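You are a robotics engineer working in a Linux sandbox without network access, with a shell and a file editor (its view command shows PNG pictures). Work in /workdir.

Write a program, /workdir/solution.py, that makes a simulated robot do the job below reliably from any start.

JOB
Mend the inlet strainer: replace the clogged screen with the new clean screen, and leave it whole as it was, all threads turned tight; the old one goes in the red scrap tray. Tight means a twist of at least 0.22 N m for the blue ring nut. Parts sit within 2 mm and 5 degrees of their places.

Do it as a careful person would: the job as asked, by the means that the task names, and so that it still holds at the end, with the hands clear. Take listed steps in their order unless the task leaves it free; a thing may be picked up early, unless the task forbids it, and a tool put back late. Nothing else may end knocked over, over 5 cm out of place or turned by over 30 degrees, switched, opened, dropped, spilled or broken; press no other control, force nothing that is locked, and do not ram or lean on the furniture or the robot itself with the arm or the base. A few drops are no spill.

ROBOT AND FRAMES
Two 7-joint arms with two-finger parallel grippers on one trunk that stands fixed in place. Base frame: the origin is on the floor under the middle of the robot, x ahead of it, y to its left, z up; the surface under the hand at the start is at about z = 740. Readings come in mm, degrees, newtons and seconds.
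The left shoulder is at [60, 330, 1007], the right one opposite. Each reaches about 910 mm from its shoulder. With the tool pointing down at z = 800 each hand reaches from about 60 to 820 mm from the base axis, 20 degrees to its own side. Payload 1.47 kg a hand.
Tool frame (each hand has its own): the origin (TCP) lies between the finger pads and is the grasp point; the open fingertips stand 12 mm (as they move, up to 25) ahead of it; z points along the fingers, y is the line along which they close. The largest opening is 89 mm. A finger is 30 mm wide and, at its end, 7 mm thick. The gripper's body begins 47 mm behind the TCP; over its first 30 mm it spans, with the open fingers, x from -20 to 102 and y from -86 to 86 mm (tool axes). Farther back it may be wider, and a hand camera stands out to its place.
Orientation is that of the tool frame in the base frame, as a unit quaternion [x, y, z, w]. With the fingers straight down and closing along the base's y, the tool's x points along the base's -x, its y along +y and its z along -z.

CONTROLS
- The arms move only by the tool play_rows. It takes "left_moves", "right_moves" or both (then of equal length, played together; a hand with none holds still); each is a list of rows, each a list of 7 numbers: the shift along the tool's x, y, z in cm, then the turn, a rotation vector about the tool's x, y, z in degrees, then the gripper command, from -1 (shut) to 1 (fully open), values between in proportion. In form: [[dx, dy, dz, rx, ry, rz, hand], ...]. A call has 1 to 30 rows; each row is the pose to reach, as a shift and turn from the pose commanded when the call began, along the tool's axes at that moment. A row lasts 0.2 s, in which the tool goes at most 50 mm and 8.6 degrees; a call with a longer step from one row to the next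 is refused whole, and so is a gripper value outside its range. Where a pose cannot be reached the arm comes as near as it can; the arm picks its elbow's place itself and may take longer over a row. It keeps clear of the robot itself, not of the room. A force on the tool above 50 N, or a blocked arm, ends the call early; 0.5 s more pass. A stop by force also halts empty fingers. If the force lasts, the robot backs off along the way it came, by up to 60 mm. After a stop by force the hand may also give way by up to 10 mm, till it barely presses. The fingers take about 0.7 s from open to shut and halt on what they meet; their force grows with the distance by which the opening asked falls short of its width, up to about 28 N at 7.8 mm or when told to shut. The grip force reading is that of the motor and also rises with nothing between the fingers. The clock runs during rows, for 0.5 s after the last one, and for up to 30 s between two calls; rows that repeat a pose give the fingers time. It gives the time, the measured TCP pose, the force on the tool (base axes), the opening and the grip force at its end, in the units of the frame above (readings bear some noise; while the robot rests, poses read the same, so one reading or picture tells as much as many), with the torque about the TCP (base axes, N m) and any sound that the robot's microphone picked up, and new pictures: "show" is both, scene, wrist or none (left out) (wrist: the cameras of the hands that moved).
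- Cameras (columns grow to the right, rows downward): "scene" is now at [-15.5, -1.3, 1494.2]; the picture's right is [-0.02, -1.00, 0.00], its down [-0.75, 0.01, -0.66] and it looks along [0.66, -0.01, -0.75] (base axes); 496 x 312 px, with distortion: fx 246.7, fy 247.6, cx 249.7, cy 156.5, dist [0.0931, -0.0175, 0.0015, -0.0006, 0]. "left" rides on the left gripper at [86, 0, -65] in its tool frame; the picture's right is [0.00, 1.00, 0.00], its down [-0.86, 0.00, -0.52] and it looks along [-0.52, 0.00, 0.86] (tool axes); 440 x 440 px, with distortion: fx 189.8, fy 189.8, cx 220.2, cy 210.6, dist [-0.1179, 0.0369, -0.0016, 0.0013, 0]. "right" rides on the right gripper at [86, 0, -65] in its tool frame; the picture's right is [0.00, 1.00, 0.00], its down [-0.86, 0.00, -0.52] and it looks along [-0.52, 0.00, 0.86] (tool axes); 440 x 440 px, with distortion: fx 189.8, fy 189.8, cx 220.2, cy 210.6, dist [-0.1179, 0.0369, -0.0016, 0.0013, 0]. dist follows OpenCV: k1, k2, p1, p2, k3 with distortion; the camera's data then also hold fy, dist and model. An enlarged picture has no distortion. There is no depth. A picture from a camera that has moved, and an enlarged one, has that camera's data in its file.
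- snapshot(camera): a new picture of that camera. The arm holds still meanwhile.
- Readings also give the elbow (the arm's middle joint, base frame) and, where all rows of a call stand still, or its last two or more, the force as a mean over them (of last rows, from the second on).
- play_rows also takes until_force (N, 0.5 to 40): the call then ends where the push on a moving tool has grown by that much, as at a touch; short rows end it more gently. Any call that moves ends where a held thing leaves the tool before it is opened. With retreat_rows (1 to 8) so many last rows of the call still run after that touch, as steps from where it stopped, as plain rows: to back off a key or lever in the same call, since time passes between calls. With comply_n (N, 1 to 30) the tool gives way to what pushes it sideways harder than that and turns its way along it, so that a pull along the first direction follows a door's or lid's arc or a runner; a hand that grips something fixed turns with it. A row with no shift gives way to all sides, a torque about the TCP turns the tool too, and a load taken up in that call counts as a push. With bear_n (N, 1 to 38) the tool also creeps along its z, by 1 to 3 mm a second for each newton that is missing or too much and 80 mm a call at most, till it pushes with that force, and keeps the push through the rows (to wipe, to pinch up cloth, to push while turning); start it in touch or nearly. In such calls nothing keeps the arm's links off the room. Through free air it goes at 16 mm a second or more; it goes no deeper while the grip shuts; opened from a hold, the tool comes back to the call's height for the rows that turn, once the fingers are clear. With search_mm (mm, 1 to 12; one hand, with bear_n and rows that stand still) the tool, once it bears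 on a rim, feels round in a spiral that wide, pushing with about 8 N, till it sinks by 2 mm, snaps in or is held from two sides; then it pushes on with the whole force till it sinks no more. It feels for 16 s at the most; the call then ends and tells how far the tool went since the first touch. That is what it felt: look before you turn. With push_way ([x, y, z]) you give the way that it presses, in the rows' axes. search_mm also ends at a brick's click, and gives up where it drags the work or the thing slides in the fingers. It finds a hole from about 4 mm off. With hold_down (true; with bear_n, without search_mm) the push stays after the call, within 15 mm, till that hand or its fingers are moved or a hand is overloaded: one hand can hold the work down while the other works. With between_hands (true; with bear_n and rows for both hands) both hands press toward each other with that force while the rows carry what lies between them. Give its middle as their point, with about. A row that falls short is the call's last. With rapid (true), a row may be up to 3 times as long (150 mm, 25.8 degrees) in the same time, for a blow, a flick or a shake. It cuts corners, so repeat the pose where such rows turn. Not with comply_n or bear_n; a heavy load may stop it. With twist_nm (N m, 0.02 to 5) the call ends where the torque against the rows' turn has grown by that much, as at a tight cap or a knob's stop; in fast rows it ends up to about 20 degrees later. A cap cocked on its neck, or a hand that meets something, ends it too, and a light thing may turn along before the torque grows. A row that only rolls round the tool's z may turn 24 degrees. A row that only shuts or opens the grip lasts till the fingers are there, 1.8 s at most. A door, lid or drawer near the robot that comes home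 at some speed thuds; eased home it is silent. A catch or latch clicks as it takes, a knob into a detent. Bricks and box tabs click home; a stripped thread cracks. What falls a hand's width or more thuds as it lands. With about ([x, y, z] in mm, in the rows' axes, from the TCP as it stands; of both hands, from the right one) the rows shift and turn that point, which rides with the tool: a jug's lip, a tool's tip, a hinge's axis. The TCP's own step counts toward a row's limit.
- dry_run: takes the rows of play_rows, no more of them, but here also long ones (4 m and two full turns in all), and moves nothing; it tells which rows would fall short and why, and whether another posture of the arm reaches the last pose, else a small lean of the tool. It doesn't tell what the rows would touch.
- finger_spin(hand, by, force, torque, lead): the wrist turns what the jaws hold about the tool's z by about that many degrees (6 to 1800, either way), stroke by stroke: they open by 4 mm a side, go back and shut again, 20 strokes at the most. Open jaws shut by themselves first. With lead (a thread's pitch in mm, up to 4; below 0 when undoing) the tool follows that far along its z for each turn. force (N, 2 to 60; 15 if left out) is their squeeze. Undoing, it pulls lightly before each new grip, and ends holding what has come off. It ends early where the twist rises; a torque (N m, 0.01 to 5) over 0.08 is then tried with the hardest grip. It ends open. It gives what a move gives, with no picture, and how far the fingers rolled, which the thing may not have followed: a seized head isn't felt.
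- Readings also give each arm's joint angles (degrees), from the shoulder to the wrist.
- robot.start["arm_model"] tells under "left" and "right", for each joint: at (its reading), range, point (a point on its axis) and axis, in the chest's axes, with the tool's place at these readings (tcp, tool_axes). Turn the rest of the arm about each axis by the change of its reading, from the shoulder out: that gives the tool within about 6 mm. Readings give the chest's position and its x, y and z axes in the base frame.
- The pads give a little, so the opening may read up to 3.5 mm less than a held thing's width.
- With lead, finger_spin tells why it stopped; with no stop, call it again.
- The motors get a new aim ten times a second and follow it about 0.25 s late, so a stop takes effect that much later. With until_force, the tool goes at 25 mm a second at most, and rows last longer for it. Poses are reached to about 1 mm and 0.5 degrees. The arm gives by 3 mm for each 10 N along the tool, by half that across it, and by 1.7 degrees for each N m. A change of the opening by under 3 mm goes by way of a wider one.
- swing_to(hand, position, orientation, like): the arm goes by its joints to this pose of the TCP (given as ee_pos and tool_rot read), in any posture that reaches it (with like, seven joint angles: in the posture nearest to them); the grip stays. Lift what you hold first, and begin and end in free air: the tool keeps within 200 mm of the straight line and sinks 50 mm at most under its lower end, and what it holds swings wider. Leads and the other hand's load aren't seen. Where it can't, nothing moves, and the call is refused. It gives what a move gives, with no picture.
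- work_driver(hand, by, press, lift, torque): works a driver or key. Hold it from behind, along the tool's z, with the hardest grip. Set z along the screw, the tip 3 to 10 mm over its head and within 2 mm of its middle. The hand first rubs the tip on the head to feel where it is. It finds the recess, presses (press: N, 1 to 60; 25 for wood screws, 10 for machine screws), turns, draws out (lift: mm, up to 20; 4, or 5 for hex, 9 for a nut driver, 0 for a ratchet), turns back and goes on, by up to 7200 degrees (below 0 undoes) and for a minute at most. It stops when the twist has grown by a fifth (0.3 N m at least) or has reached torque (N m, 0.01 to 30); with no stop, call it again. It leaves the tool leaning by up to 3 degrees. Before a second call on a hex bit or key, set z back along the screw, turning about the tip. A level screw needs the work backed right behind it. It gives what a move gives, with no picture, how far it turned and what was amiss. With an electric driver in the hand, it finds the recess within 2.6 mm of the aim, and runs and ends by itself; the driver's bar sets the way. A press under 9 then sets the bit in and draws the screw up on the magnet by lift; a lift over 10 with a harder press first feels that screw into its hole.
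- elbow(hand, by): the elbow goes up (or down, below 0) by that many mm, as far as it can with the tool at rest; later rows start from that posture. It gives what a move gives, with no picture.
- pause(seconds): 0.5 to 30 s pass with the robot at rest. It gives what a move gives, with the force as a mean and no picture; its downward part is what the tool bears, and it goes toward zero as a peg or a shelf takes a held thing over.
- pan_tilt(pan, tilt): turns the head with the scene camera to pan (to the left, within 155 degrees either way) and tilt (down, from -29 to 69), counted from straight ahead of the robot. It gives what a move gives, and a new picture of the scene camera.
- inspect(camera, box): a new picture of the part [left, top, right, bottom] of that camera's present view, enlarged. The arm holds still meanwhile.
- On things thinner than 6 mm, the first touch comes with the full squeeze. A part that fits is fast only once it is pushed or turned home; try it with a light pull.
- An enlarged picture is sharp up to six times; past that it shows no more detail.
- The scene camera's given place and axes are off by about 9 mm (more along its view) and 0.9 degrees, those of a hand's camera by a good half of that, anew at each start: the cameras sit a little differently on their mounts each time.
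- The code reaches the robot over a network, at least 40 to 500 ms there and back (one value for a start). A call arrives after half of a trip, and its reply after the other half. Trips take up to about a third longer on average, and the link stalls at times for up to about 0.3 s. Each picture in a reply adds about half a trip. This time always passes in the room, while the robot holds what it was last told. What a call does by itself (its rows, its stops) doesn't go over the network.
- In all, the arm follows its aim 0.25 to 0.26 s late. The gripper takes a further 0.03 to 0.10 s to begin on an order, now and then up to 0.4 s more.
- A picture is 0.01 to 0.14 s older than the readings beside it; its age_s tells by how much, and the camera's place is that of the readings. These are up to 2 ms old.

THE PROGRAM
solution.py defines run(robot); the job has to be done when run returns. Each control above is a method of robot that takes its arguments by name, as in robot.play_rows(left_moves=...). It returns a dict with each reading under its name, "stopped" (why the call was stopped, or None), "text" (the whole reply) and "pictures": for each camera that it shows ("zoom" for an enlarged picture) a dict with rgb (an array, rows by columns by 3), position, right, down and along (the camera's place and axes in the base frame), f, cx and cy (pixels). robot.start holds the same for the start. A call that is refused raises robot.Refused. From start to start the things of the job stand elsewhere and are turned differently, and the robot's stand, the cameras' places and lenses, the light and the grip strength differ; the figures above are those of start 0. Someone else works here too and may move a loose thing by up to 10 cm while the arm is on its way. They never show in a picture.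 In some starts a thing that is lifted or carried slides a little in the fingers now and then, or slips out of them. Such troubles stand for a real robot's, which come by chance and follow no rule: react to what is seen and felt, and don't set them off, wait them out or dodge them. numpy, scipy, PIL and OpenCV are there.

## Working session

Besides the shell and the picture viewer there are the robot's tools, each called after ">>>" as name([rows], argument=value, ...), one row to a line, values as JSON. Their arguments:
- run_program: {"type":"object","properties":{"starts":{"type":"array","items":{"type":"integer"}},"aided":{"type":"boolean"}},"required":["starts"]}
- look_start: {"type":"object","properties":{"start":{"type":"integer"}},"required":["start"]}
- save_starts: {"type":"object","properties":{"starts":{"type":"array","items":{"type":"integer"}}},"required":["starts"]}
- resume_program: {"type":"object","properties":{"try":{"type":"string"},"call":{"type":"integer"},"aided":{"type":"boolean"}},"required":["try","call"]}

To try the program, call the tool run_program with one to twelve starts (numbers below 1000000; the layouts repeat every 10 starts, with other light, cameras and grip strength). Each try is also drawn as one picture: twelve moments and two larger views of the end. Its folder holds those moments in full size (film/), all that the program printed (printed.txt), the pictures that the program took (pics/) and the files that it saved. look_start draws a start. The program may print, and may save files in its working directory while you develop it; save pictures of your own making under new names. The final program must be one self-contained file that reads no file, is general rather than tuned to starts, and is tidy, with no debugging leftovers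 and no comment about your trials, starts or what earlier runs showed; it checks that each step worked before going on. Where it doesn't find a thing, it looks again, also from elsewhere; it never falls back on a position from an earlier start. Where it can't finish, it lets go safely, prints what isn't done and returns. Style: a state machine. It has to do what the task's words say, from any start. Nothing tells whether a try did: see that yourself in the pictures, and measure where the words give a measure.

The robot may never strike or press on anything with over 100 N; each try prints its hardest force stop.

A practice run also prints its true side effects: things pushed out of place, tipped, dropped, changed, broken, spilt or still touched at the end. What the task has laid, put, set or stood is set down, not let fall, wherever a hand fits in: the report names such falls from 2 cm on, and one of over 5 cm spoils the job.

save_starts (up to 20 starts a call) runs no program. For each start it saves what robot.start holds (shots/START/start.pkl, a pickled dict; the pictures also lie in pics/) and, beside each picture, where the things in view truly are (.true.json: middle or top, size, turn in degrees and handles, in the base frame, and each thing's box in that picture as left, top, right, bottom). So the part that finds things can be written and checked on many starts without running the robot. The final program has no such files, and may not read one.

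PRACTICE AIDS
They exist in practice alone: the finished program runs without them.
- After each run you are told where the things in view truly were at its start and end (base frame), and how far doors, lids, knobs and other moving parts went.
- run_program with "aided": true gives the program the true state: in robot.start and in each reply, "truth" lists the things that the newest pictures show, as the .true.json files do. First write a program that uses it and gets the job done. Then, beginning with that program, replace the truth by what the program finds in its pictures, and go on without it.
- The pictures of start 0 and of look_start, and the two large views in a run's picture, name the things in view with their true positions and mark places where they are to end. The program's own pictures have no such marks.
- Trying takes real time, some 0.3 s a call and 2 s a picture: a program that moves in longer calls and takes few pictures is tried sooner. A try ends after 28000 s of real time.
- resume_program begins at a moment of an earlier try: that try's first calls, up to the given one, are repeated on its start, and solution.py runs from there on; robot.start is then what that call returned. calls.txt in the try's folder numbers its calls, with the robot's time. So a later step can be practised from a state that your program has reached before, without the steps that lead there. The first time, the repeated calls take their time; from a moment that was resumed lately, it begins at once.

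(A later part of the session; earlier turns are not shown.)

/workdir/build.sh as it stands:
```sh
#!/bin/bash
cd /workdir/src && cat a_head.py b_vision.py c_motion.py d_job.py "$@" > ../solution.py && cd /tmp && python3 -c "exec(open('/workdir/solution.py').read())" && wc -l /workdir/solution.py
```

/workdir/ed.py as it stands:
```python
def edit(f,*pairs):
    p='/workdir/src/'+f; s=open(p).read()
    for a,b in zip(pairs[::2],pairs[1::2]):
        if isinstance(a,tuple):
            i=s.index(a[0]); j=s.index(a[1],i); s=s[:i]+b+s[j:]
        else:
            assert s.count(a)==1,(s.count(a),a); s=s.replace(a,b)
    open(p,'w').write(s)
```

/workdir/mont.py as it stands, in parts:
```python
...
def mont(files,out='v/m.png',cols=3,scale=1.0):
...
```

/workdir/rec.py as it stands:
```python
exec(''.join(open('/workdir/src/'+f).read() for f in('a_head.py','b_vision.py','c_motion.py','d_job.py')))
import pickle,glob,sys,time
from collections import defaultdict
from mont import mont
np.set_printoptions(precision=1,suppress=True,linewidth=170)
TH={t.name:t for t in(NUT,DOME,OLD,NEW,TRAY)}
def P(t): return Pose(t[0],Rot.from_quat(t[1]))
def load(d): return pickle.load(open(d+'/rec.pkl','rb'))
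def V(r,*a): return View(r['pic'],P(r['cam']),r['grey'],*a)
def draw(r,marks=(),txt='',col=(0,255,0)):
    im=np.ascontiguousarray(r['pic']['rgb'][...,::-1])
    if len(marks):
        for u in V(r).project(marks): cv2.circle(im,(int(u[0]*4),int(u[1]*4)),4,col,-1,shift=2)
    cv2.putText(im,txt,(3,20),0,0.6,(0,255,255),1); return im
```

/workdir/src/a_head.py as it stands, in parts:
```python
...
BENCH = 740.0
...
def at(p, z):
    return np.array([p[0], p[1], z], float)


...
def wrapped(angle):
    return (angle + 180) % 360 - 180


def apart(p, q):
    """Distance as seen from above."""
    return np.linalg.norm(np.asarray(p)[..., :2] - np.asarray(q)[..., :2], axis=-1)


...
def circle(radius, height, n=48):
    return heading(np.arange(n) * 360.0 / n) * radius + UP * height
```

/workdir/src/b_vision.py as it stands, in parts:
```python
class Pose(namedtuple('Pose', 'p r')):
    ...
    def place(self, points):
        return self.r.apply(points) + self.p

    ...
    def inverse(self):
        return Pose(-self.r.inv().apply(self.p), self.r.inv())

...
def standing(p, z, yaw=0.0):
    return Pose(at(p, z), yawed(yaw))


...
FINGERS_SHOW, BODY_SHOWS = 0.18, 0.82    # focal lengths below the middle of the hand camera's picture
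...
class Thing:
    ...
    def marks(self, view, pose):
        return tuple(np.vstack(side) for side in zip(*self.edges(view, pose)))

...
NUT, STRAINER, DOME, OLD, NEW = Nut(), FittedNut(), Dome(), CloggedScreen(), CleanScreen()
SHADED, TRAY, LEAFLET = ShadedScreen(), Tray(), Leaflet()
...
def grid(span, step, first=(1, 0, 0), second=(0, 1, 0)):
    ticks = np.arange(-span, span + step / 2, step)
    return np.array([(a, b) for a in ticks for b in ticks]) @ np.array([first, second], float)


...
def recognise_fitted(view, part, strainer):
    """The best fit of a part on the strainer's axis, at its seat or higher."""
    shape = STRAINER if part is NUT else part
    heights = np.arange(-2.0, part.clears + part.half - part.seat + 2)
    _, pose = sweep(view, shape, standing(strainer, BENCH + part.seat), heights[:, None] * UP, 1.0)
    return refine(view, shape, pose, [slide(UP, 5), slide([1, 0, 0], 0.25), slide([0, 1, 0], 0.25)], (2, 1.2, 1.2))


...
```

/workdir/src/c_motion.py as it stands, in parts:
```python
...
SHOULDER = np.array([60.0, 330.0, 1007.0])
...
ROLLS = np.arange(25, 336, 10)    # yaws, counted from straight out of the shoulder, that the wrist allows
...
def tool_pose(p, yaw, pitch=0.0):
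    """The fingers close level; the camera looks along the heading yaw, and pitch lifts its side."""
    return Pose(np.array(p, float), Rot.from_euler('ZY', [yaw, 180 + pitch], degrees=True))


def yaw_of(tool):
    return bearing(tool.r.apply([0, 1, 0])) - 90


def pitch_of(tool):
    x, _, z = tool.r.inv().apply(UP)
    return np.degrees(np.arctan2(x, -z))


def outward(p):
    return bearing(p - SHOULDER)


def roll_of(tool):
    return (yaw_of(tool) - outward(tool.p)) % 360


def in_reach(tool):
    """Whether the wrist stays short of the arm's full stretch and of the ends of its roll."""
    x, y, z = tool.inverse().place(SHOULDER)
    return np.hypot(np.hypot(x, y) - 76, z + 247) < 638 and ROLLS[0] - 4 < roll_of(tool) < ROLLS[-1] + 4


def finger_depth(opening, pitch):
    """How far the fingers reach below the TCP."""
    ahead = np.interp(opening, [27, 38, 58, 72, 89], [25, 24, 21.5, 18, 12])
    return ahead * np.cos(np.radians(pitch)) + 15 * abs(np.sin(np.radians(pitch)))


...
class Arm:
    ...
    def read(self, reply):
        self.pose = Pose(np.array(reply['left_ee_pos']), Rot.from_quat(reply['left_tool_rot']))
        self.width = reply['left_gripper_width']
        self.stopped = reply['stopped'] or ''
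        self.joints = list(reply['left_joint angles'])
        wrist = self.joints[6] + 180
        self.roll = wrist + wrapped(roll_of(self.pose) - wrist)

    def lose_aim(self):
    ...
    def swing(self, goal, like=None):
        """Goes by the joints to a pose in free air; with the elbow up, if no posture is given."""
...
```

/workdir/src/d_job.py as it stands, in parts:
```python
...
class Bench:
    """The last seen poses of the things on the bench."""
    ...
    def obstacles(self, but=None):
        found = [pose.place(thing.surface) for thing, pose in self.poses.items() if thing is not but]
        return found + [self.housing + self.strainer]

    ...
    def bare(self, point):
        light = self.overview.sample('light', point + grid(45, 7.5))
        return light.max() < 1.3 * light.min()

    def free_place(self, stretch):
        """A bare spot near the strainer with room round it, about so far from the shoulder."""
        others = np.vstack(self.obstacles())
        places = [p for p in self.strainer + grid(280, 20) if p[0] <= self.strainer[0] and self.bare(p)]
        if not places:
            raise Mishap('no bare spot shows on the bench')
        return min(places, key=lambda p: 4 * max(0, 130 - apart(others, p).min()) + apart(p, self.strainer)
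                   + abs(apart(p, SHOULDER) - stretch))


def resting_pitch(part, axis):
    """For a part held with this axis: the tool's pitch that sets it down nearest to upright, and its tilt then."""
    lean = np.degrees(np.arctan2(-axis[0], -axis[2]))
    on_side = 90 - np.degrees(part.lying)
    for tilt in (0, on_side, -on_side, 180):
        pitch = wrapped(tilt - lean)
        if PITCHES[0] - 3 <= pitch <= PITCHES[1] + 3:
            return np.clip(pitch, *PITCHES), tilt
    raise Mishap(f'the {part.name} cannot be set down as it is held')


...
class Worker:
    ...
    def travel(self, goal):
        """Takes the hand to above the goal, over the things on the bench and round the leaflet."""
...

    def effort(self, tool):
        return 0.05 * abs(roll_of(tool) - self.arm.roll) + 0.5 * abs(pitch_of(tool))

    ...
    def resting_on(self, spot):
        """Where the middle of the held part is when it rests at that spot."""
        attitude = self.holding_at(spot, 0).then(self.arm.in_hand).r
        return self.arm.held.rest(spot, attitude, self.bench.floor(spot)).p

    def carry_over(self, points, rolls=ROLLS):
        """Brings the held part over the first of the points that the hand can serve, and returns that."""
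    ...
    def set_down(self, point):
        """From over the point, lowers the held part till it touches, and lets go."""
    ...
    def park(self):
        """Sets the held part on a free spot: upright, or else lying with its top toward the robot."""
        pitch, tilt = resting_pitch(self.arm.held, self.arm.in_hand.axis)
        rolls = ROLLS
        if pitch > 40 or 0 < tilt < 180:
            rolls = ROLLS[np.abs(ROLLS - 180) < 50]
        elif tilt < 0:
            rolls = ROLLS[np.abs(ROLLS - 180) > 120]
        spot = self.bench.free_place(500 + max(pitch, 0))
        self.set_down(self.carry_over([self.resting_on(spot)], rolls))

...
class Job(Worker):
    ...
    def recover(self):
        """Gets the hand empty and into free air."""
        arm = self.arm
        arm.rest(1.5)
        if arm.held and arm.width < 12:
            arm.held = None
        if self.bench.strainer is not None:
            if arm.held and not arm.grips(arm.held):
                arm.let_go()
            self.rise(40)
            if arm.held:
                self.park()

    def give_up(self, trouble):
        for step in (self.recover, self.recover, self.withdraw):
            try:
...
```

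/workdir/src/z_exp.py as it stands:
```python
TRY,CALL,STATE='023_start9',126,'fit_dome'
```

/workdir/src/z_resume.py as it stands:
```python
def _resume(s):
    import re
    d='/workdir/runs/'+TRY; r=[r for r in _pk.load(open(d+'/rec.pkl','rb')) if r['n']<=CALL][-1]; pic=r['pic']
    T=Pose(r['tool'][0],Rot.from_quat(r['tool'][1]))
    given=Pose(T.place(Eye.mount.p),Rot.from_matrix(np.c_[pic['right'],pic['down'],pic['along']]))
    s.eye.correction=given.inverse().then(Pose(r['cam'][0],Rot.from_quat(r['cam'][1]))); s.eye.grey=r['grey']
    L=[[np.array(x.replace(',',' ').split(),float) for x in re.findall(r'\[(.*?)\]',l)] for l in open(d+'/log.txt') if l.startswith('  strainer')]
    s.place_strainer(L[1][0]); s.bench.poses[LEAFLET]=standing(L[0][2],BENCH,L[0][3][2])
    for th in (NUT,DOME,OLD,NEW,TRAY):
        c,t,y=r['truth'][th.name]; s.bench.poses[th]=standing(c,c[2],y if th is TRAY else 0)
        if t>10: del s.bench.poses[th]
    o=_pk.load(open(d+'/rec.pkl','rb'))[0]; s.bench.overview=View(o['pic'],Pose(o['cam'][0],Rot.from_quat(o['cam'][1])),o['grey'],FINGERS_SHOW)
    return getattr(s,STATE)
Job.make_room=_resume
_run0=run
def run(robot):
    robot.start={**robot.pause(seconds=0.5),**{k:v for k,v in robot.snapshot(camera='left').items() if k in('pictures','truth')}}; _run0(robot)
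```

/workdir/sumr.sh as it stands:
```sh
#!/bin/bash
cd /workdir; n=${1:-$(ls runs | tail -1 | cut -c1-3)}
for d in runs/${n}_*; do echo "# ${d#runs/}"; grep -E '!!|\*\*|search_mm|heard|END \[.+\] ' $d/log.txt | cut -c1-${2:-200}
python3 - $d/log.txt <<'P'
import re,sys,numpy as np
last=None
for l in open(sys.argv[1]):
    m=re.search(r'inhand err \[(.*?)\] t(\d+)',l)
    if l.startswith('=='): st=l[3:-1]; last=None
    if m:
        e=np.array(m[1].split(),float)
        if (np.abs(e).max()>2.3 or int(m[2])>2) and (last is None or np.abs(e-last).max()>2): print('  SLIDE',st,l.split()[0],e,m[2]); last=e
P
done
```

```bash
cd /workdir && ./sumr.sh | cut -c1-150 | uniq -c
```

```text
      1 # 026_start9
      1 !! REFUSED swing_to it found no way there; nothing moved
      1 !! MISHAP the arm has no clear way to the place
      1   ** MOVED dome [420. 199. 760.] [426. 205. 761.] 94
      1 !! MISHAP stopped in row 8 (left hand): the held thing left the tool; the commanded pose is now the measured one
      1 !! MISHAP stopped in row 30 (left hand): the held thing left the tool; the commanded pose is now the measured one
      2 !! MISHAP the arm has no clear way to the place
      1 END ['the clogged screen is not in the scrap tray', 'the clean screen is not fitted', 'the strainer is not closed and tight again'] cpu 6
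      1   SLIDE fit_dome 22 [-0.   0.4  0.1] 94
      1   SLIDE fit_dome 45 [-88.9  21.2 -65. ] 180
      1   SLIDE fit_dome 63 [ 0.2  0.1 -0.3] 180
      1   SLIDE fit_dome 65 [-248.6  -24.4 -108. ] 94
```

```bash
cd /workdir && cut -c1-170 runs/026_start9/log.txt | grep -v '^==' | head -58
```

```text
  spy dome [369.  306.9 765. ] -> True [371.3 308.2 760.7] 94 q 1.0 [1.0] err [-0.7 -0.8 -0.3]
   4 play_ 292.5 [417.6 226.  931.5] y-212 p-15.7 J-12 f [ 0.3  0.6 -0.3] w 62.1   
   5 play_ 300.1 [365.4 310.3 884.3] y-31 p-33.2 J99 f [ 0.4 -0.3  0.4] w 62.1   
   6 play_ 302.0 [365.1 312.  882.6] y-26 p-33.8 J104 f [-0.2  0.7 -1. ] w 62.1   
!! REFUSED swing_to it found no way there; nothing moved
   8 pause 304.9 [365.2 312.1 882.8] y-26 p-33.8 J104 f [0.1 0.1 0.5] w 62.1   
   dry left hand would fall short: row 13, 15, 16 (row 13: the arm would meet the robot's body; short by 0.0 mm and 4.0 degrees; another posture of the arm reaches the la
   dry left hand would fall short: row 12, 13, 14, 15, 16 (row 12: joint 4 at its end (1 is at the shoulder); short by 1.0 mm and 3.0 degrees; another posture of the arm 
   dry left hand would fall short: row 10, 12, 13, 14, 15, 16 (row 10: the arm would meet the robot's body; short by 6.0 mm and 13.0 degrees; another posture of the arm r
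   dry left hand would fall short: row 1, 2, 3, 4, 5, 6, 7, 8, 9, 10, 11, 12, 13, 14, 15, 16 (row 1: the arm would meet the robot's body; short by 33.0 mm and 12.0 degree
!! MISHAP the arm has no clear way to the place
   13 pause 309.2 [365.2 312.1 882.8] y-26 p-33.8 J104 f [-0.1  0.4  0.3] w 62.1   
   15 play_ 312.6 [364.5 312.4 878.7] y-26 p0.2 J136 f [-0.3  0.1 -0.5] w 62.1   
   16 swing 313.7 [365.3 311.2 878.8] y-25 p0.2 J137 f [-0.1 -0.3  0.1] w 62.1   
  spy dome [371.3 308.2 760.7] -> True [371.6 308.6 760.7] 94 q 1.0 [1.0] err [-0.4 -0.4 -0.3]
   18 play_ 316.6 [365.4 311.9 811.4] y-26 p0.1 J138 f [-0.1 -0.3  0.5] w 62.1   
  spy dome [371.6 308.6 760.7] -> True [372.3 308.6 760.7] 94 q 1.0 [1.0] err [ 0.3 -0.4 -0.3]
   20 play_ until_force 321.2 [365.4 311.2 767. ] y-26 p0.1 J147 f [ 0.  -0.1  0.4] w 62.1   
   21 play_ 323.0 [365.8 311.4 767. ] y-26 p0.1 J147 f [-0.6 -0.4 -0.3] w 37.1   
   22 play_ 325.8 [367.4 311.7 897.4] y-26 p0.0 J136 f [ 0.6 -0.1  0. ] w 37.1 inhand err [-0.   0.4  0.1] t94  
   24 play_ 328.8 [414.8 205.  895.9] y-45 p0.1 J138 f [ 0.8 -0.5 -0.3] w 37.1 inhand err [-0.2  0.1  0.6] t94  
  heldfit dome [-0.2  0.7  0.4] 0.2 q 1.0
   26 play_ 332.6 [415.  204.7 812.1] y-45 p0.1 J151 f [ 0.5 -0.7 -0.1] w 37.1 inhand err [ 0.2  0.2 -0.2] t94  
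  heldfit dome [-0.   0.4  0.2] 0.4 q 1.0
   28 play_ 336.4 [415.4 205.3 787.1] y-45 p0.1 J165 f [1.5 0.1 0.2] w 37.1 inhand err [-0.6  0.2 -0.2] t94  
   29 play_ until_force 340.2 [415.3 204.7 767.1] y-45 p0.1 J170 f [-0.6 -0.7 -0.3] w 37.1 inhand err [-0.3 -0.7  0.8] t94 stopped in row 13 (left hand): TOUCH;  
  ** MOVED dome [420. 199. 760.] [426. 205. 761.] 94
   30 play_ 341.8 [415.3 204.8 767.1] y-45 p0.1 J170 f [-1.2  0.3  0. ] w 54.1   
   31 play_ 344.4 [415.  205.9 879.3] y-45 p0.1 J139 f [-0.3 -0.3  0.4] w 54.1   
  spy dome [419.8 200.  760.7] -> True [425.1 205.  760.7] 94 q 0.99 [0.99] err [-0.9 -0.  -0.3]
   34 play_ 348.7 [419.8 211.1 882.3] y-43 p-34.2 J91 f [ 0.3 -0.5  0.1] w 62.2   
   35 swing 350.0 [419.9 209.6 882.8] y-43 p-34.1 J91 f [ 0.5 -0.3 -0.1] w 62.2   
  spy dome [425.1 205.  760.7] -> True [425.3 204.8 760.7] 94 q 1.0 [1.0] err [-0.7 -0.2 -0.3]
   37 play_ 352.9 [421.1 210.2 816.9] y-43 p-34.1 J60 f [0.5 0.  0.4] w 62.2   
  spy dome [425.3 204.8 760.7] -> True [425.9 205.1 760.7] 94 q 1.0 [1.0] err [-0.1  0.1 -0.3]
   39 play_ until_force 357.4 [420.8 210.4 771.4] y-43 p-34.1 J33 f [-0.2  0.2  0. ] w 62.2   
   40 play_ 359.3 [420.8 210.5 771.5] y-43 p-34.1 J33 f [-0.1  0.4 -0.6] w 37.8   
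   41 play_ 362.0 [421.1 210.6 900.7] y-43 p-34.1 J96 f [0.5 0.1 0. ] w 37.8 inhand err [ 0.5 -0.  -0.5] t94  
   43 play_ 369.9 [410.1 195.4 904.8] y-155 p59.8 J111 f [-0.6  0.  -1.1] w 37.8 inhand err [-0.3  0.  -0.3] t1  
  heldfit dome [ 0.4  0.5 -1. ] 0.9 q 0.79
   45 play_ 374.1 [409.  195.1 821.1] y-155 p60.0 J127 f [-0.6  0.   0.8] w 0.0 inhand err [-88.9  21.2 -65. ] t180 stopped in row 8 (left hand): the held thing left the 
!! MISHAP stopped in row 8 (left hand): the held thing left the tool; the commanded pose is now the measured one
   46 pause 376.8 [409.  195.1 821.1] y-155 p60.0 J127 f [ 0.8 -0.3 -0.5] w 0.0   
   47 play_ 379.8 [409.8 195.5 878.6] y-155 p60.0 J116 f [ 0.2 -0.1 -0.1] w 0.0   
   dry left hand would fall short: row 13, 14, 15, 16 (row 13: joint 1, 5 at its end (1 is at the shoulder); short by 9.0 mm and 14.0 degrees; another posture of the arm 
   51 play_ 390.2 [423.2 165.6 952. ] y40 p11.4 J34 f [ 0.  -0.5  0.1] w 0.0   
   52 play_ 393.6 [459.2 160.  970. ] y2 p-0.1 J7 f [-0.2  0.3 -0.2] w 0.0   
   53 swing 394.7 [459.2 160.  969.9] y2 p-0.1 J7 f [-0.5  0.3 -0.3] w 0.0   
  spy dome [326.8 130.8 765. ] -> True [336.1 134.7 769. ] 180 q 0.92 [0.92] err [-0.9 -0.3  0. ]
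   57 play_ 399.7 [336.2 134.8 883.7] y-10 p-34.0 J6 f [ 0.6 -0.2 -0.1] w 62.1   
  spy dome [336.1 134.7 769. ] -> True [336.4 135.1 769. ] 180 q 1.0 [1.0] err [-0.6  0.1  0. ]
   59 play_ 402.6 [335.6 135.3 829.5] y-10 p-33.9 J-2 f [-0.4  0.7  0.9] w 62.1   
  spy dome [336.4 135.1 769. ] -> True [336.8 135.3 769. ] 180 q 0.95 [0.95] err [-0.2  0.3  0. ]
   61 play_ until_force 407.6 [336.6 135.7 776.8] y-10 p-33.9 J-6 f [-0.5  0.4 -0.8] w 62.1   
   62 play_ 409.5 [336.8 135.7 776.5] y-10 p-33.9 J-6 f [ 0.6  0.2 -0.4] w 43.8   
   63 play_ 412.3 [336.2 134.9 906.4] y-10 p-34.1 J-5 f [0.6 0.  0.2] w 43.8 inhand err [ 0.2  0.1 -0.3] t180  
   65 play_ 420.9 [415.3 206.7 891.3] y-245 p52.0 J23 f [-0.1  0.5 -1. ] w 0.0 inhand err [-248.6  -24.4 -108. ] t94 stopped in row 30 (left hand): the held thing left th
!! MISHAP stopped in row 30 (left hand): the held thing left the tool; the commanded pose is now the measured one
```

View /workdir/runs/026_start9/film.png

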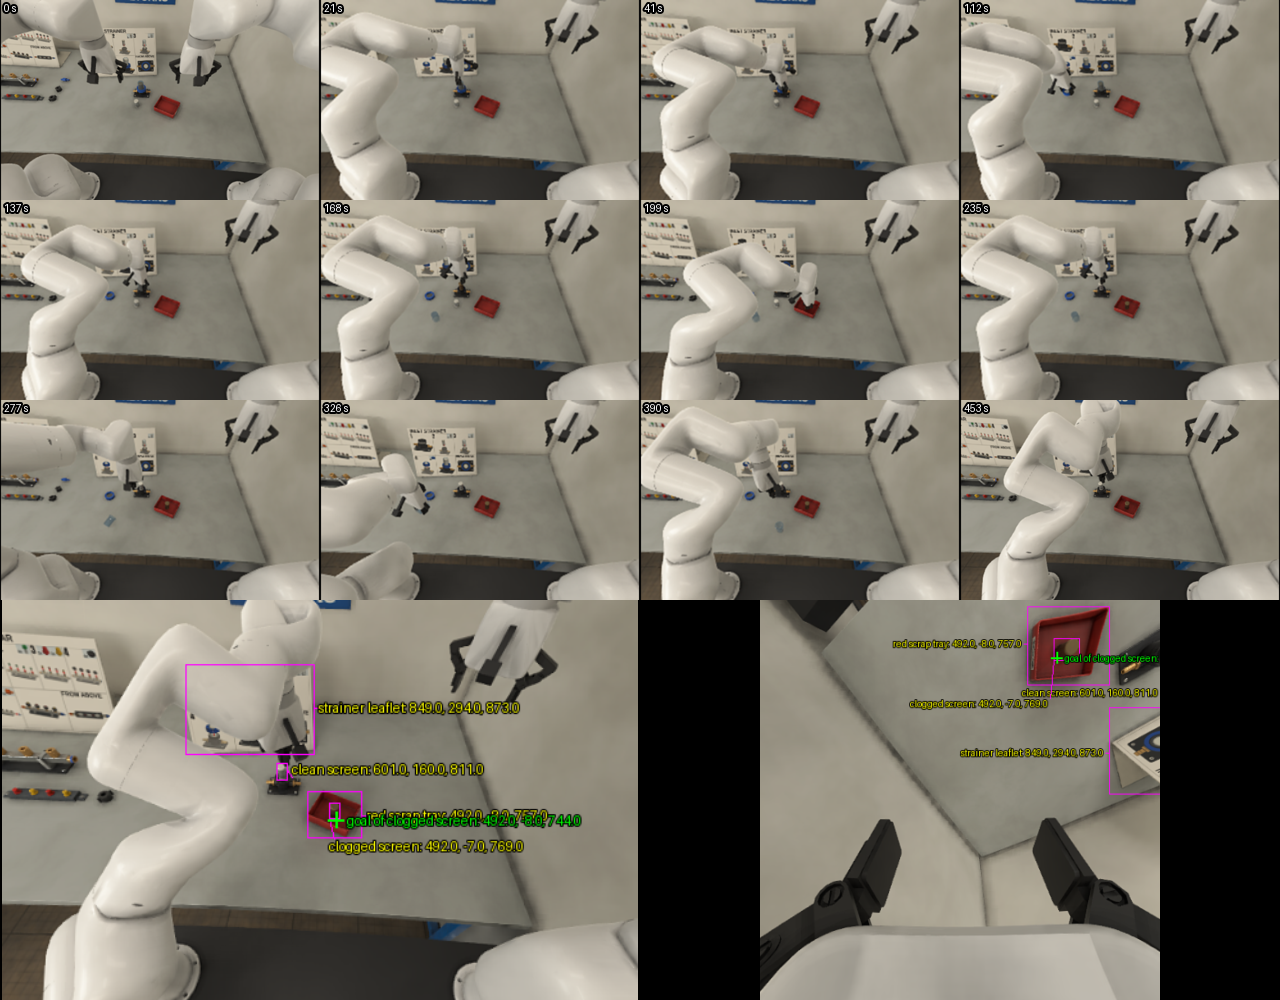

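```bash
cd /workdir && python3 - <<'E'
from ed import edit
edit('c_motion.py',
('def in_reach','def finger_depth'),'''def in_reach(tool):
    """Whether the arm is neither folded up nor at full stretch, and the wrist short of the ends of its roll."""
    x, y, z = tool.inverse().place(SHOULDER)
    stretch = np.hypot(np.hypot(x, y) - 76, z + 247)
    folded = 160 + 3 * abs(pitch_of(tool))
    return min(folded, 250) < stretch < 638 and ROLLS[0] - 4 < roll_of(tool) < ROLLS[-1] + 4


''',
"""        self.roll = wrist + wrapped(roll_of(self.pose) - wrist)
""","""        self.skew = wrapped(roll_of(self.pose) - wrist)    # small while the elbow is up
        self.roll = wrist + self.skew
""")
edit('d_job.py',
('    def free_place','def resting_pitch'),'''    def free_places(self, stretch):
        """The best bare spots: near the strainer, with room round them, and about so far from the shoulder."""
        others = np.vstack(self.obstacles())
        places = [p for p in self.strainer + grid(280, 20) if p[0] <= self.strainer[0] and self.bare(p)]
        places.sort(key=lambda p: 5 * max(0, 120 - apart(others, p).min()) + apart(p, self.strainer)
                    + 2 * max(0, abs(apart(p, SHOULDER) - stretch) - 40))
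        return places[:12]


''',
"""        spot = self.bench.free_place(500 + max(pitch, 0))
        self.set_down(self.carry_over([self.resting_on(spot)], rolls))""",
"""        places = self.bench.free_places(520 + max(pitch, 0))
        self.set_down(self.carry_over([self.resting_on(spot) for spot in places], rolls))""",
"""            if arm.held:
                self.park()
""","""            if arm.held:
                self.park()
            elif abs(arm.skew) > 55:
                self.unwind()
""",
"    def effort(self",'''    def unwind(self):
        """Brings the elbow and wrist back to their usual posture, above the height of the leaflet."""
        high = at(self.lookout, BENCH + 350)
        self.travel(tool_pose(high, yaw_of(self.arm.aim)))
        self.arm.swing(tool_pose(high, outward(high) + 90))

    def effort(self''')
E
./build.sh z_dev.py z_resume.py z_exp.py
```

```text
1417 /workdir/solution.py
```

>>> resume_program(try="023_start9", call=126, aided=true)

```text
start 9: the program ran to its end; ended at 1143 s after 471 calls; force stops 0; side effects: none; picture: runs/027_start9/film.png
truly, at the start (base frame, mm): clean screen middle [500.0, 177.0, 765.0], turned 19.0 degrees; clear strainer dome middle [600.0, 160.0, 815.0], turned -90.0 degrees; blue ring nut middle [600.0, 160.0, 787.0], turned -90.0 degrees; clogged screen middle [600.0, 160.0, 811.0], turned -90.0 degrees; red scrap tray top [492.0, -8.0, 744.0], turned -24.0 degrees; red scrap tray middle [492.0, -8.0, 757.0], turned -24.0 degrees
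truly, at the end (base frame, mm): clean screen middle [601.0, 160.0, 811.0], turned 20.0 degrees; clear strainer dome middle [460.0, 260.0, 760.0], turned 69.0 degrees; blue ring nut middle [560.0, 360.0, 749.0], turned -55.0 degrees; clogged screen middle [492.0, -7.0, 769.0], turned -111.0 degrees; red scrap tray top [492.0, -8.0, 744.0], turned -24.0 degrees; red scrap tray middle [492.0, -8.0, 757.0], turned -24.0 degrees; strainer leaflet middle [849.0, 294.0, 873.0], turned -84.0 degrees
Stopped, because the dome will not stand up. Not done: the clogged screen is not in the scrap tray; the clean screen is not fitted; the strainer is not closed and tight again.
```

```bash
cd /workdir && ./sumr.sh | cut -c1-150 | uniq -c; d=$(ls -d runs/* | tail -1); grep -E 'until|held thing' $d/log.txt | cut -c1-140
```

```text
      1 # 027_start9
      1   ** MOVED dome [461. 260. 760.] [457. 255. 761.] 94
      1   ** MOVED dome [460. 259. 761.] [465. 267. 761.] 94
      1   ** MOVED dome [465. 267. 761.] [460. 259. 761.] 94
      1 !! MISHAP the dome will not stand up
      1   ** ADOPT dome [ 0.8  0.  17.3] 4.5 err [1.2 0.6 1.2]
      1 !! MISHAP the dome will not stand up
      1   ** ADOPT dome [0.3 0.  2. ] 1.0 err [ 1.3 -0.   0.3]
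      4 !! MISHAP the dome will not stand up
      1 END ['the clogged screen is not in the scrap tray', 'the clean screen is not fitted', 'the strainer is not closed and tight again'] cpu 45
      1   SLIDE fit_dome 12 [ 0.6 -0.3  0.5] 94
      1   SLIDE fit_dome 89 [ 2.   0.4 18.9] 85
      1   SLIDE fit_dome 93 [0.2 0.2 1.5] 89
      1   SLIDE fit_dome 150 [ 0.4  0.  -0.6] 94
      1   SLIDE fit_dome 166 [0.2 0.2 0.5] 94
      1   SLIDE fit_dome 187 [0.7 0.1 2.8] 91
      1   SLIDE fit_dome 191 [0.6 0.2 0.3] 92
      1   SLIDE fit_dome 243 [0.3 0.1 1.1] 94
      1   SLIDE fit_dome 320 [-0.   0.4  0.6] 94
      1   SLIDE fit_dome 397 [ 0.5 -0.2  0.5] 94
   10 play_ until_force 302.1 [365.1 311.3 767.2] y-206 p0.1 J-21 f [ 0.6 -0.3  1.5] w 62.1   
   19 play_ until_force 321.4 [454.4 264.  765.8] y-215 p0.3 J-28 f [ 0.1 -1.1  0.1] w 36.7 inhand err [ 0.7 -0.5  0.4] t94 stopped in row 1
   29 play_ until_force 337.4 [451.2 259.9 767.1] y-216 p0.1 J-28 f [-0.3  0.1  0.8] w 61.5   
   38 play_ until_force 356.3 [453.8 263.9 767.4] y-215 p0.3 J-27 f [-0.2  0.5  0.2] w 37.6 inhand err [ 1.7 -0.1 -0.2] t94 stopped in row 1
   48 play_ until_force 372.1 [455.2 263.  766.4] y-214 p0.1 J-26 f [ 0.5 -0.1  0. ] w 62.7   
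   57 play_ until_force 390.8 [454.8 264.1 766.7] y-215 p0.2 J-27 f [ 0.1 -0.4 -0.1] w 37.6 inhand err [ 1.1 -0.2 -0.2] t94 stopped in row 1
   67 play_ until_force 406.4 [456.6 266.9 767.8] y-214 p0.1 J-26 f [-0.5 -0.6  0.2] w 62.5   
   76 play_ until_force 425.5 [453.4 264.2 767.5] y-215 p0.1 J-26 f [-0.8  0.3  0.7] w 37.4 inhand err [ 1.4  0.5 -0.5] t94 stopped in row 1
   87 play_ until_force 444.0 [453.  262.9 767.9] y-215 p0.1 J-26 f [-0.4 -0.4  0.3] w 62.4   
   96 play_ until_force 462.1 [452.8 265.6 787.1] y-215 p4.5 J-31 f [ 0.6 -0.3  0.6] w 36.9 inhand err [0.6 0.6 1.7] t89 stopped in row 12 (
   106 play_ until_force 477.8 [456.3 266.8 767.3] y-215 p-0.1 J-27 f [-0.3  0.8  0.6] w 61.9   
   115 play_ until_force 496.0 [454.  264.3 769.1] y-215 p-0.1 J-26 f [-0.5  0.3  0.5] w 36.3 inhand err [0.3 0.1 2.5] t94 stopped in row 12
   125 play_ until_force 512.2 [453.7 263.6 767.1] y-215 p-0.1 J-25 f [-0.3 -0.7 -0.2] w 61.6   
   134 play_ until_force 530.9 [454.3 264.2 767.3] y-215 p-0.1 J-25 f [-0.3  0.1  0.2] w 36.4 inhand err [0.2 0.2 0.9] t94 stopped in row 13
   144 play_ until_force 547.0 [454.1 264.3 767.1] y-215 p-0.1 J-25 f [-0.7  0.5  0.2] w 61.7   
   153 play_ until_force 565.8 [454.8 263.8 766. ] y-215 p-0.1 J-25 f [1.  0.3 0.1] w 36.4 inhand err [ 0.6 -0.4 -0. ] t94 stopped in row 14
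   164 play_ until_force 584.5 [454.2 264.  767.5] y-215 p-0.1 J-25 f [-0.5  0.9 -1.9] w 61.6   
   173 play_ until_force 603.4 [453.5 263.6 767.5] y-215 p-0.1 J-25 f [0.5 0.5 1.1] w 36.4 inhand err [0.4 0.  0.7] t94 stopped in row 13 (l
   183 play_ until_force 619.4 [453.6 263.7 766.9] y-215 p-0.1 J-25 f [-1.4  0.1  1. ] w 61.3   
   192 play_ until_force 637.9 [453.8 265.  769.4] y-215 p0.8 J-26 f [-0.7 -0.1  0.2] w 36.2 inhand err [ 1.4 -0.   0.1] t92 stopped in row 
   202 play_ until_force 653.7 [454.7 264.5 766.4] y-215 p0.1 J-25 f [ 0.6 -0.1 -0.2] w 61.7   
   211 play_ until_force 671.9 [455.  264.2 766.6] y-215 p0.1 J-25 f [ 0.3 -0.4  0.4] w 36.6 inhand err [-0.   0.6  0.8] t94 stopped in row 
   221 play_ until_force 688.1 [454.4 264.1 766.7] y-215 p0.1 J-24 f [ 0.2 -0.3  0.2] w 61.5   
   230 play_ until_force 706.7 [454.8 263.6 766.7] y-215 p0.1 J-24 f [ 0.6 -0.7  0.5] w 36.5 inhand err [0.9 0.2 0.6] t94 stopped in row 13 
   241 play_ until_force 725.4 [454.4 263.4 767.3] y-215 p-0.0 J-24 f [-0.4  0.8  0.3] w 61.7   
   250 play_ until_force 744.3 [454.  263.6 767.2] y-215 p0.1 J-24 f [-0.4  0.9  0.1] w 36.4 inhand err [0.4 0.4 0.6] t94 stopped in row 13 
   260 play_ until_force 760.3 [454.  262.8 767.3] y-215 p0.1 J-25 f [0.  0.5 0.6] w 61.5   
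   269 play_ until_force 778.5 [455.3 263.9 767.2] y-215 p0.1 J-24 f [-1.3  0.9 -0.2] w 36.6 inhand err [ 0.1 -0.   0.6] t94 stopped in row 
   279 play_ until_force 794.5 [455.  264.2 766.4] y-215 p-0.0 J-24 f [-1.4  0.1  0.1] w 61.4   
   288 play_ until_force 813.3 [453.1 264.2 766.3] y-215 p-0.0 J-24 f [-0.8  0.2  0.3] w 36.5 inhand err [0.1 0.1 0.6] t94 stopped in row 13
   298 play_ until_force 829.7 [453.5 263.7 767.2] y-215 p-0.0 J-24 f [-0.6  0.4 -0.9] w 61.8   
   307 play_ until_force 848.7 [454.6 263.3 767.4] y-215 p-0.0 J-24 f [0.4 0.3 1. ] w 36.4 inhand err [0.8 0.4 0.8] t94 stopped in row 13 (l
   318 play_ until_force 867.1 [454.4 264.1 766.7] y-215 p-0.0 J-24 f [-0.2 -0.2  0.2] w 61.7   
   327 play_ until_force 886.0 [453.5 264.2 766.9] y-215 p-0.0 J-24 f [-0.8 -0.1  1.6] w 36.5 inhand err [ 0.5 -0.2  0.9] t94 stopped in row
   337 play_ until_force 902.1 [453.2 264.1 767.4] y-215 p-0.0 J-24 f [ 0.1 -0.3 -0.8] w 61.8   
   346 play_ until_force 920.3 [453.8 264.4 768.3] y-215 p-0.0 J-24 f [ 0.3 -0.6 -1. ] w 36.3 inhand err [0.1 0.1 0.6] t91 stopped in row 13
   356 play_ until_force 936.0 [453.2 263.8 767.5] y-215 p-0.0 J-24 f [-0.4  0.5 -0.2] w 61.7   
   365 play_ until_force 954.0 [455.2 264.1 767.4] y-215 p0.1 J-24 f [-0.8  0.  -0.4] w 36.3 inhand err [0.5 0.1 0.5] t94 stopped in row 13 
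   375 play_ until_force 969.7 [454.5 263.8 767.2] y-215 p-0.0 J-24 f [0.  0.  0.4] w 61.7   
   384 play_ until_force 988.1 [454.7 263.9 768.2] y-215 p-0.0 J-24 f [-0.2 -0.2  0.3] w 36.4 inhand err [1.4 0.4 0.9] t91 stopped in row 12
   395 play_ until_force 1006.6 [454.9 262.9 767.3] y-215 p-0.0 J-24 f [-0.7  0.2  0.5] w 61.7   
   404 play_ until_force 1024.8 [454.7 263.2 767.2] y-215 p-0.0 J-24 f [-0.2 -0.1  0.8] w 36.3 inhand err [0.3 0.4 0.6] t94 stopped in row 1
   414 play_ until_force 1040.7 [453.4 264.  767. ] y-215 p-0.0 J-24 f [ 0.1  0.3 -0.1] w 61.6   
   423 play_ until_force 1059.7 [453.8 264.5 767.1] y-215 p-0.0 J-24 f [ 0.2 -0.5  0.5] w 36.4 inhand err [ 1.2 -0.4  0.8] t94 stopped in ro
   433 play_ until_force 1075.7 [454.8 262.7 767.1] y-215 p-0.0 J-24 f [-0.6 -0.2 -0.7] w 61.7   
   442 play_ until_force 1094.3 [455.  262.8 767.4] y-215 p-0.0 J-24 f [ 0.3  0.4 -0.5] w 36.6 inhand err [0.  0.3 0.9] t94 stopped in row 1
   452 play_ until_force 1110.4 [454.6 263.9 767. ] y-215 p-0.0 J-24 f [ 0.1  0.  -0.3] w 61.5   
   461 play_ until_force 1129.1 [453.7 263.8 767. ] y-215 p-0.0 J-24 f [0.5 0.1 1.2] w 36.5 inhand err [ 0.2 -0.5  0.7] t94 stopped in row 1
```

```bash
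cd /workdir && python3 - <<'E'
from ed import edit
edit('d_job.py',
('    def free_places','def resting_pitch'),'''    def free_places(self, nearest, farthest):
        """The best bare spots within a range of distances from the shoulder: near the strainer, yet roomy."""
        others = np.vstack(self.obstacles())
        places = [p for p in self.strainer + grid(340, 20)
                  if p[0] <= self.strainer[0] + 40 and nearest < apart(p, SHOULDER) < farthest and self.bare(p)]
        return sorted(places, key=lambda p: 5 * max(0, 120 - apart(others, p).min()) + apart(p, self.strainer))[:12]


''',
('        rolls = ROLLS\n        if pitch > 40','        self.set_down(self.carry_over([self.resting_on(spot) for spot in places]'),'''        stretch, rolls = (480, 660), ROLLS
        if pitch > 40 or 0 < tilt < 180:
            rolls = ROLLS[np.abs(ROLLS - 180) < 50]
        elif tilt < 0:
            rolls = ROLLS[np.abs(ROLLS - 180) > 120]
        elif pitch > -10:
            stretch = (380, 620)
        places = self.bench.free_places(*stretch)
''')
E
cat > t4.py <<'E'
from rec import *
import re
ims=[]
for k in range(70,80):
    d=f'runs/016_start{k}'; R=load(d); b=Bench()
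    L=[[np.array(x.replace(',',' ').split(),float) for x in re.findall(r'\[(.*?)\]',l)] for l in open(d+'/log.txt') if l.startswith('  strainer')]
    b.strainer=L[1][0]; b.poses[LEAFLET]=standing(L[0][2],BENCH,L[0][3][2]); b.overview=V(R[0],FINGERS_SHOW)
    for th in (NEW,TRAY):
        c,t,y=R[8]['truth'][th.name]; b.poses[th]=standing(c,c[2],y if th is TRAY else 0)
    im=np.full((260,260,3),255,np.uint8); px=lambda p:(int((600-p[1])/3.3),int((1000-p[0])/3.3))
    for p in b.strainer+grid(340,20):
        if b.bare(p): cv2.circle(im,px(p),2,(200,230,200),-1)
    out=[]
    for th in (NUT,DOME):
        p=b.free_places(380,620)[0]; out.append((p[:2],round(apart(np.vstack(b.obstacles()),p).min())))
        if th is DOME:
            q=b.free_places(480,660)[0]; out.append((q[:2],round(apart(np.vstack(b.obstacles()),q).min()))); cv2.circle(im,px(q),4,(0,0,255),-1)
        b.poses[th]=standing(p,760)
    for p in np.vstack(b.obstacles()): cv2.circle(im,px(p),1,(0,0,0),-1)
    print(k,b.strainer[:2],*out); cv2.rectangle(im,(0,0),(259,259),(0,0,0)); ims.append(im)
mont(ims,cols=5)
E
python3 t4.py | sed 's/array//g'; ./build.sh z_dev.py z_resume.py z_exp.py
```

```text
70 [650.1 160. ] (([570.1, 320. ]), 120) (([510.1,  40. ]), 125) (([510.1,  40. ]), 125)
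71 [599.9 109.9] (([439.9, 109.9]), 124) (([519.9, 269.9]), 120) (([579.9, 289.9]), 120)
72 [599.9 160.1] (([439.9, 160.1]), 124) (([519.9, 320.1]), 120) (([579.9, 340.1]), 121)
73 [649.9 110. ] (([629.9, 290. ]), 121) (([469.9,  30. ]), 124) (([469.9,  30. ]), 124)
74 [700.  159.9] (([540. , 159.9]), 124) (([620. , 319.9]), 120) (([620. , 319.9]), 120)
75 [650.1 110. ] (([490.1, 170. ]), 125) (([590.1, 290. ]), 117) (([590.1, 290. ]), 117)
76 [700.3 110. ] (([540.3, 110. ]), 124) (([620.3, 270. ]), 120) (([620.3, 270. ]), 120)
77 [600.1 110.1] (([440.1, 110.1]), 124) (([520.1, 270.1]), 120) (([600.1, 290.1]), 120)
78 [649.9 159.9] (([489.9, 159.9]), 124) (([569.9, 319.9]), 120) (([569.9, 319.9]), 120)
79 [600.4 159.8] (([520.4, 319.8]), 120) (([620.4, 439.8]), 119) (([620.4, 439.8]), 119)
1418 /workdir/solution.py
```

View /workdir/v/m.png

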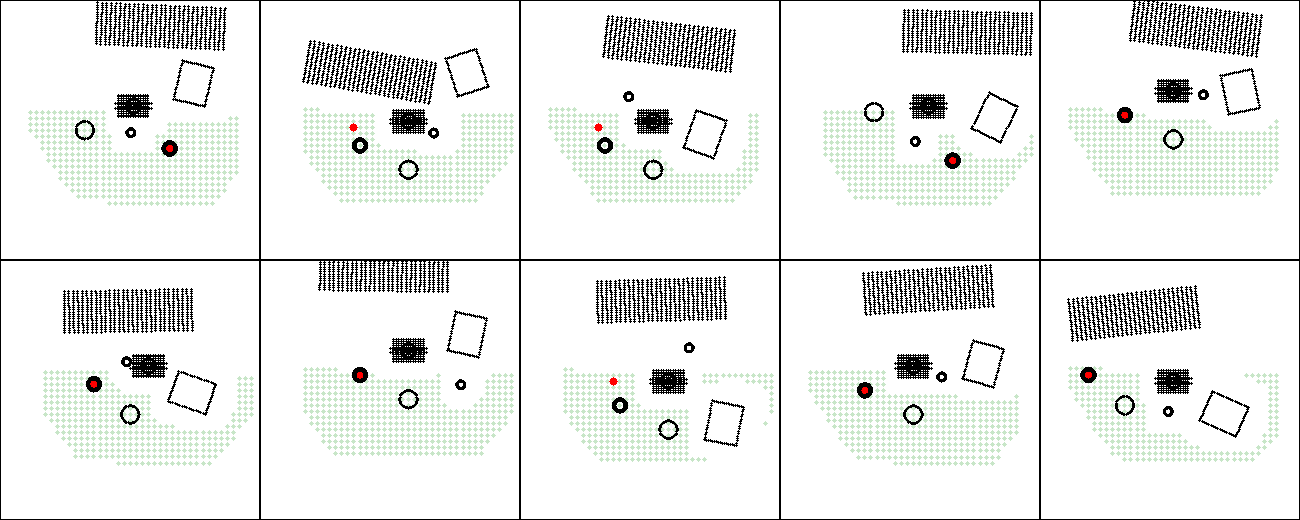

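>>> resume_program(try="023_start9", call=126, aided=true)

```text
start 9: the program ran to its end; ended at 535 s after 103 calls; force stops 0; side effects: none; picture: runs/028_start9/film.png
truly, at the start (base frame, mm): clean screen middle [500.0, 177.0, 765.0], turned 19.0 degrees; clear strainer dome middle [600.0, 160.0, 815.0], turned -90.0 degrees; blue ring nut middle [600.0, 160.0, 787.0], turned -90.0 degrees; clogged screen middle [600.0, 160.0, 811.0], turned -90.0 degrees; red scrap tray top [492.0, -8.0, 744.0], turned -24.0 degrees; red scrap tray middle [492.0, -8.0, 757.0], turned -24.0 degrees
truly, at the end (base frame, mm): clean screen middle [601.0, 160.0, 811.0], turned 20.0 degrees; clear strainer dome middle [601.0, 160.0, 815.0], turned 170.0 degrees; blue ring nut middle [600.0, 160.0, 787.0], turned -73.0 degrees; clogged screen middle [492.0, -7.0, 769.0], turned -111.0 degrees; red scrap tray top [492.0, -8.0, 744.0], turned -24.0 degrees; red scrap tray middle [492.0, -8.0, 757.0], turned -24.0 degrees; strainer leaflet middle [849.0, 294.0, 873.0], turned -84.0 degrees
```

```bash
cd /workdir && ./sumr.sh | cut -c1-150 | uniq -c | head -20
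```

```text
      1 # 028_start9
      1   ** MOVED dome [601. 500. 760.] [600. 494. 761.] 94
      1   ** PECKS dome 3 True gap -0.1
      1   ** PECKS ring nut 2 True gap -0.4
      1 END ['the clean screen is not fitted', 'the strainer is not closed and tight again'] cpu 9
      1   SLIDE fit_dome 12 [1.  0.4 0.7] 94
      1   SLIDE fit_nut 82 [1.2 0.4 0.3] 3
```

```bash
cd /workdir && cat > t5.py <<'E'
from rec import *
import re
A=defaultdict(list); ims=[]
for d in sorted(glob.glob('runs/016_*'))+sorted(glob.glob('runs/023_*')):
    S=[np.array(re.findall(r'\[(.*?)\]',l)[0].split(),float) for l in open(d+'/log.txt') if l.startswith('  strainer')][1]
    for r in load(d):
        t=r['truth']
        if r['held'] or 'dist' in r['pic'] or apart(r['tool'][0],S)>5 or r['n']<25 or not 870<r['tool'][0][2]<900 or abs(pitch_of(P(r['tool'])))>5: continue
        on=tuple(n[:3] for n in('clean screen','clogged screen','dome','ring nut') if apart(t[n][0],S)<5)
        v=V(r); f=recognise_fitted(v,NEW,S); A[on].append((round(float(f.quality),2),round(float(f.pose.p[2]-811))))
        if on==('cle','dom'): ims.append(draw(r,NEW.marks(v,f.pose)[0][::2]))
for k,v in A.items(): print(k,sorted(v)[:: max(1,len(v)//16)])
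mont(ims[:3],cols=3,scale=0.8)
E
python3 t5.py
```

```text
('clo', 'dom', 'rin') [(0.0, -2), (0.04, 2), (0.07, 6), (0.12, 8), (0.13, 7), (0.14, 7), (0.14, 8), (0.14, 8), (0.14, 9), (0.15, 7), (0.15, 8), (0.15, 8), (0.15, 9), (0.15, 10), (0.16, 0), (0.16, 8), (0.16, 8), (0.17, -2), (0.17, -1), (0.17, 0), (0.19, -2)]
('clo', 'dom') [(0.19, 0), (0.21, -1), (0.22, -1), (0.23, -1), (0.23, 0), (0.25, -1), (0.25, -1), (0.25, 0), (0.25, 1), (0.26, 0), (0.27, -1), (0.27, -1), (0.27, -1), (0.27, -1), (0.27, 0), (0.27, 1), (0.27, 1), (0.27, 1), (0.28, 1), (0.29, 0), (0.3, -2), (0.3, -1), (0.3, -1), (0.3, 0), (0.3, 0), (0.31, 0)]
('cle',) [(0.91, 0), (0.93, 0), (0.94, 0), (0.97, -1), (0.97, 0), (0.97, 0), (0.98, 0), (0.98, 0), (0.98, 0), (0.98, 1), (0.99, -1), (0.99, 1), (0.99, 1), (1.0, 0), (1.0, 0), (1.0, 0), (1.0, 0), (1.0, 0), (1.0, 1)]
('cle', 'dom') [(0.92, 1), (0.97, 0), (0.97, 0), (0.97, 1), (0.98, 0), (0.98, 0), (0.98, 0), (0.99, -1), (0.99, 0), (0.99, 0), (0.99, 0), (0.99, 1), (1.0, 0), (1.0, 0), (1.0, 0), (1.0, 0), (1.0, 1)]
('cle', 'dom', 'rin') [(0.5, 0), (0.53, 0), (0.54, 0), (0.54, 0), (0.55, 1), (0.56, 0), (0.57, -1), (0.57, 0), (0.57, 0), (0.58, 0), (0.59, 0), (0.6, 0), (0.62, 1), (0.63, 0), (0.65, 0), (0.67, 0)]
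('clo',) [(0.0, -1), (0.0, -1), (0.0, -1), (0.0, -1), (0.0, -1), (0.0, 0), (0.0, 0), (0.0, 0)]
```

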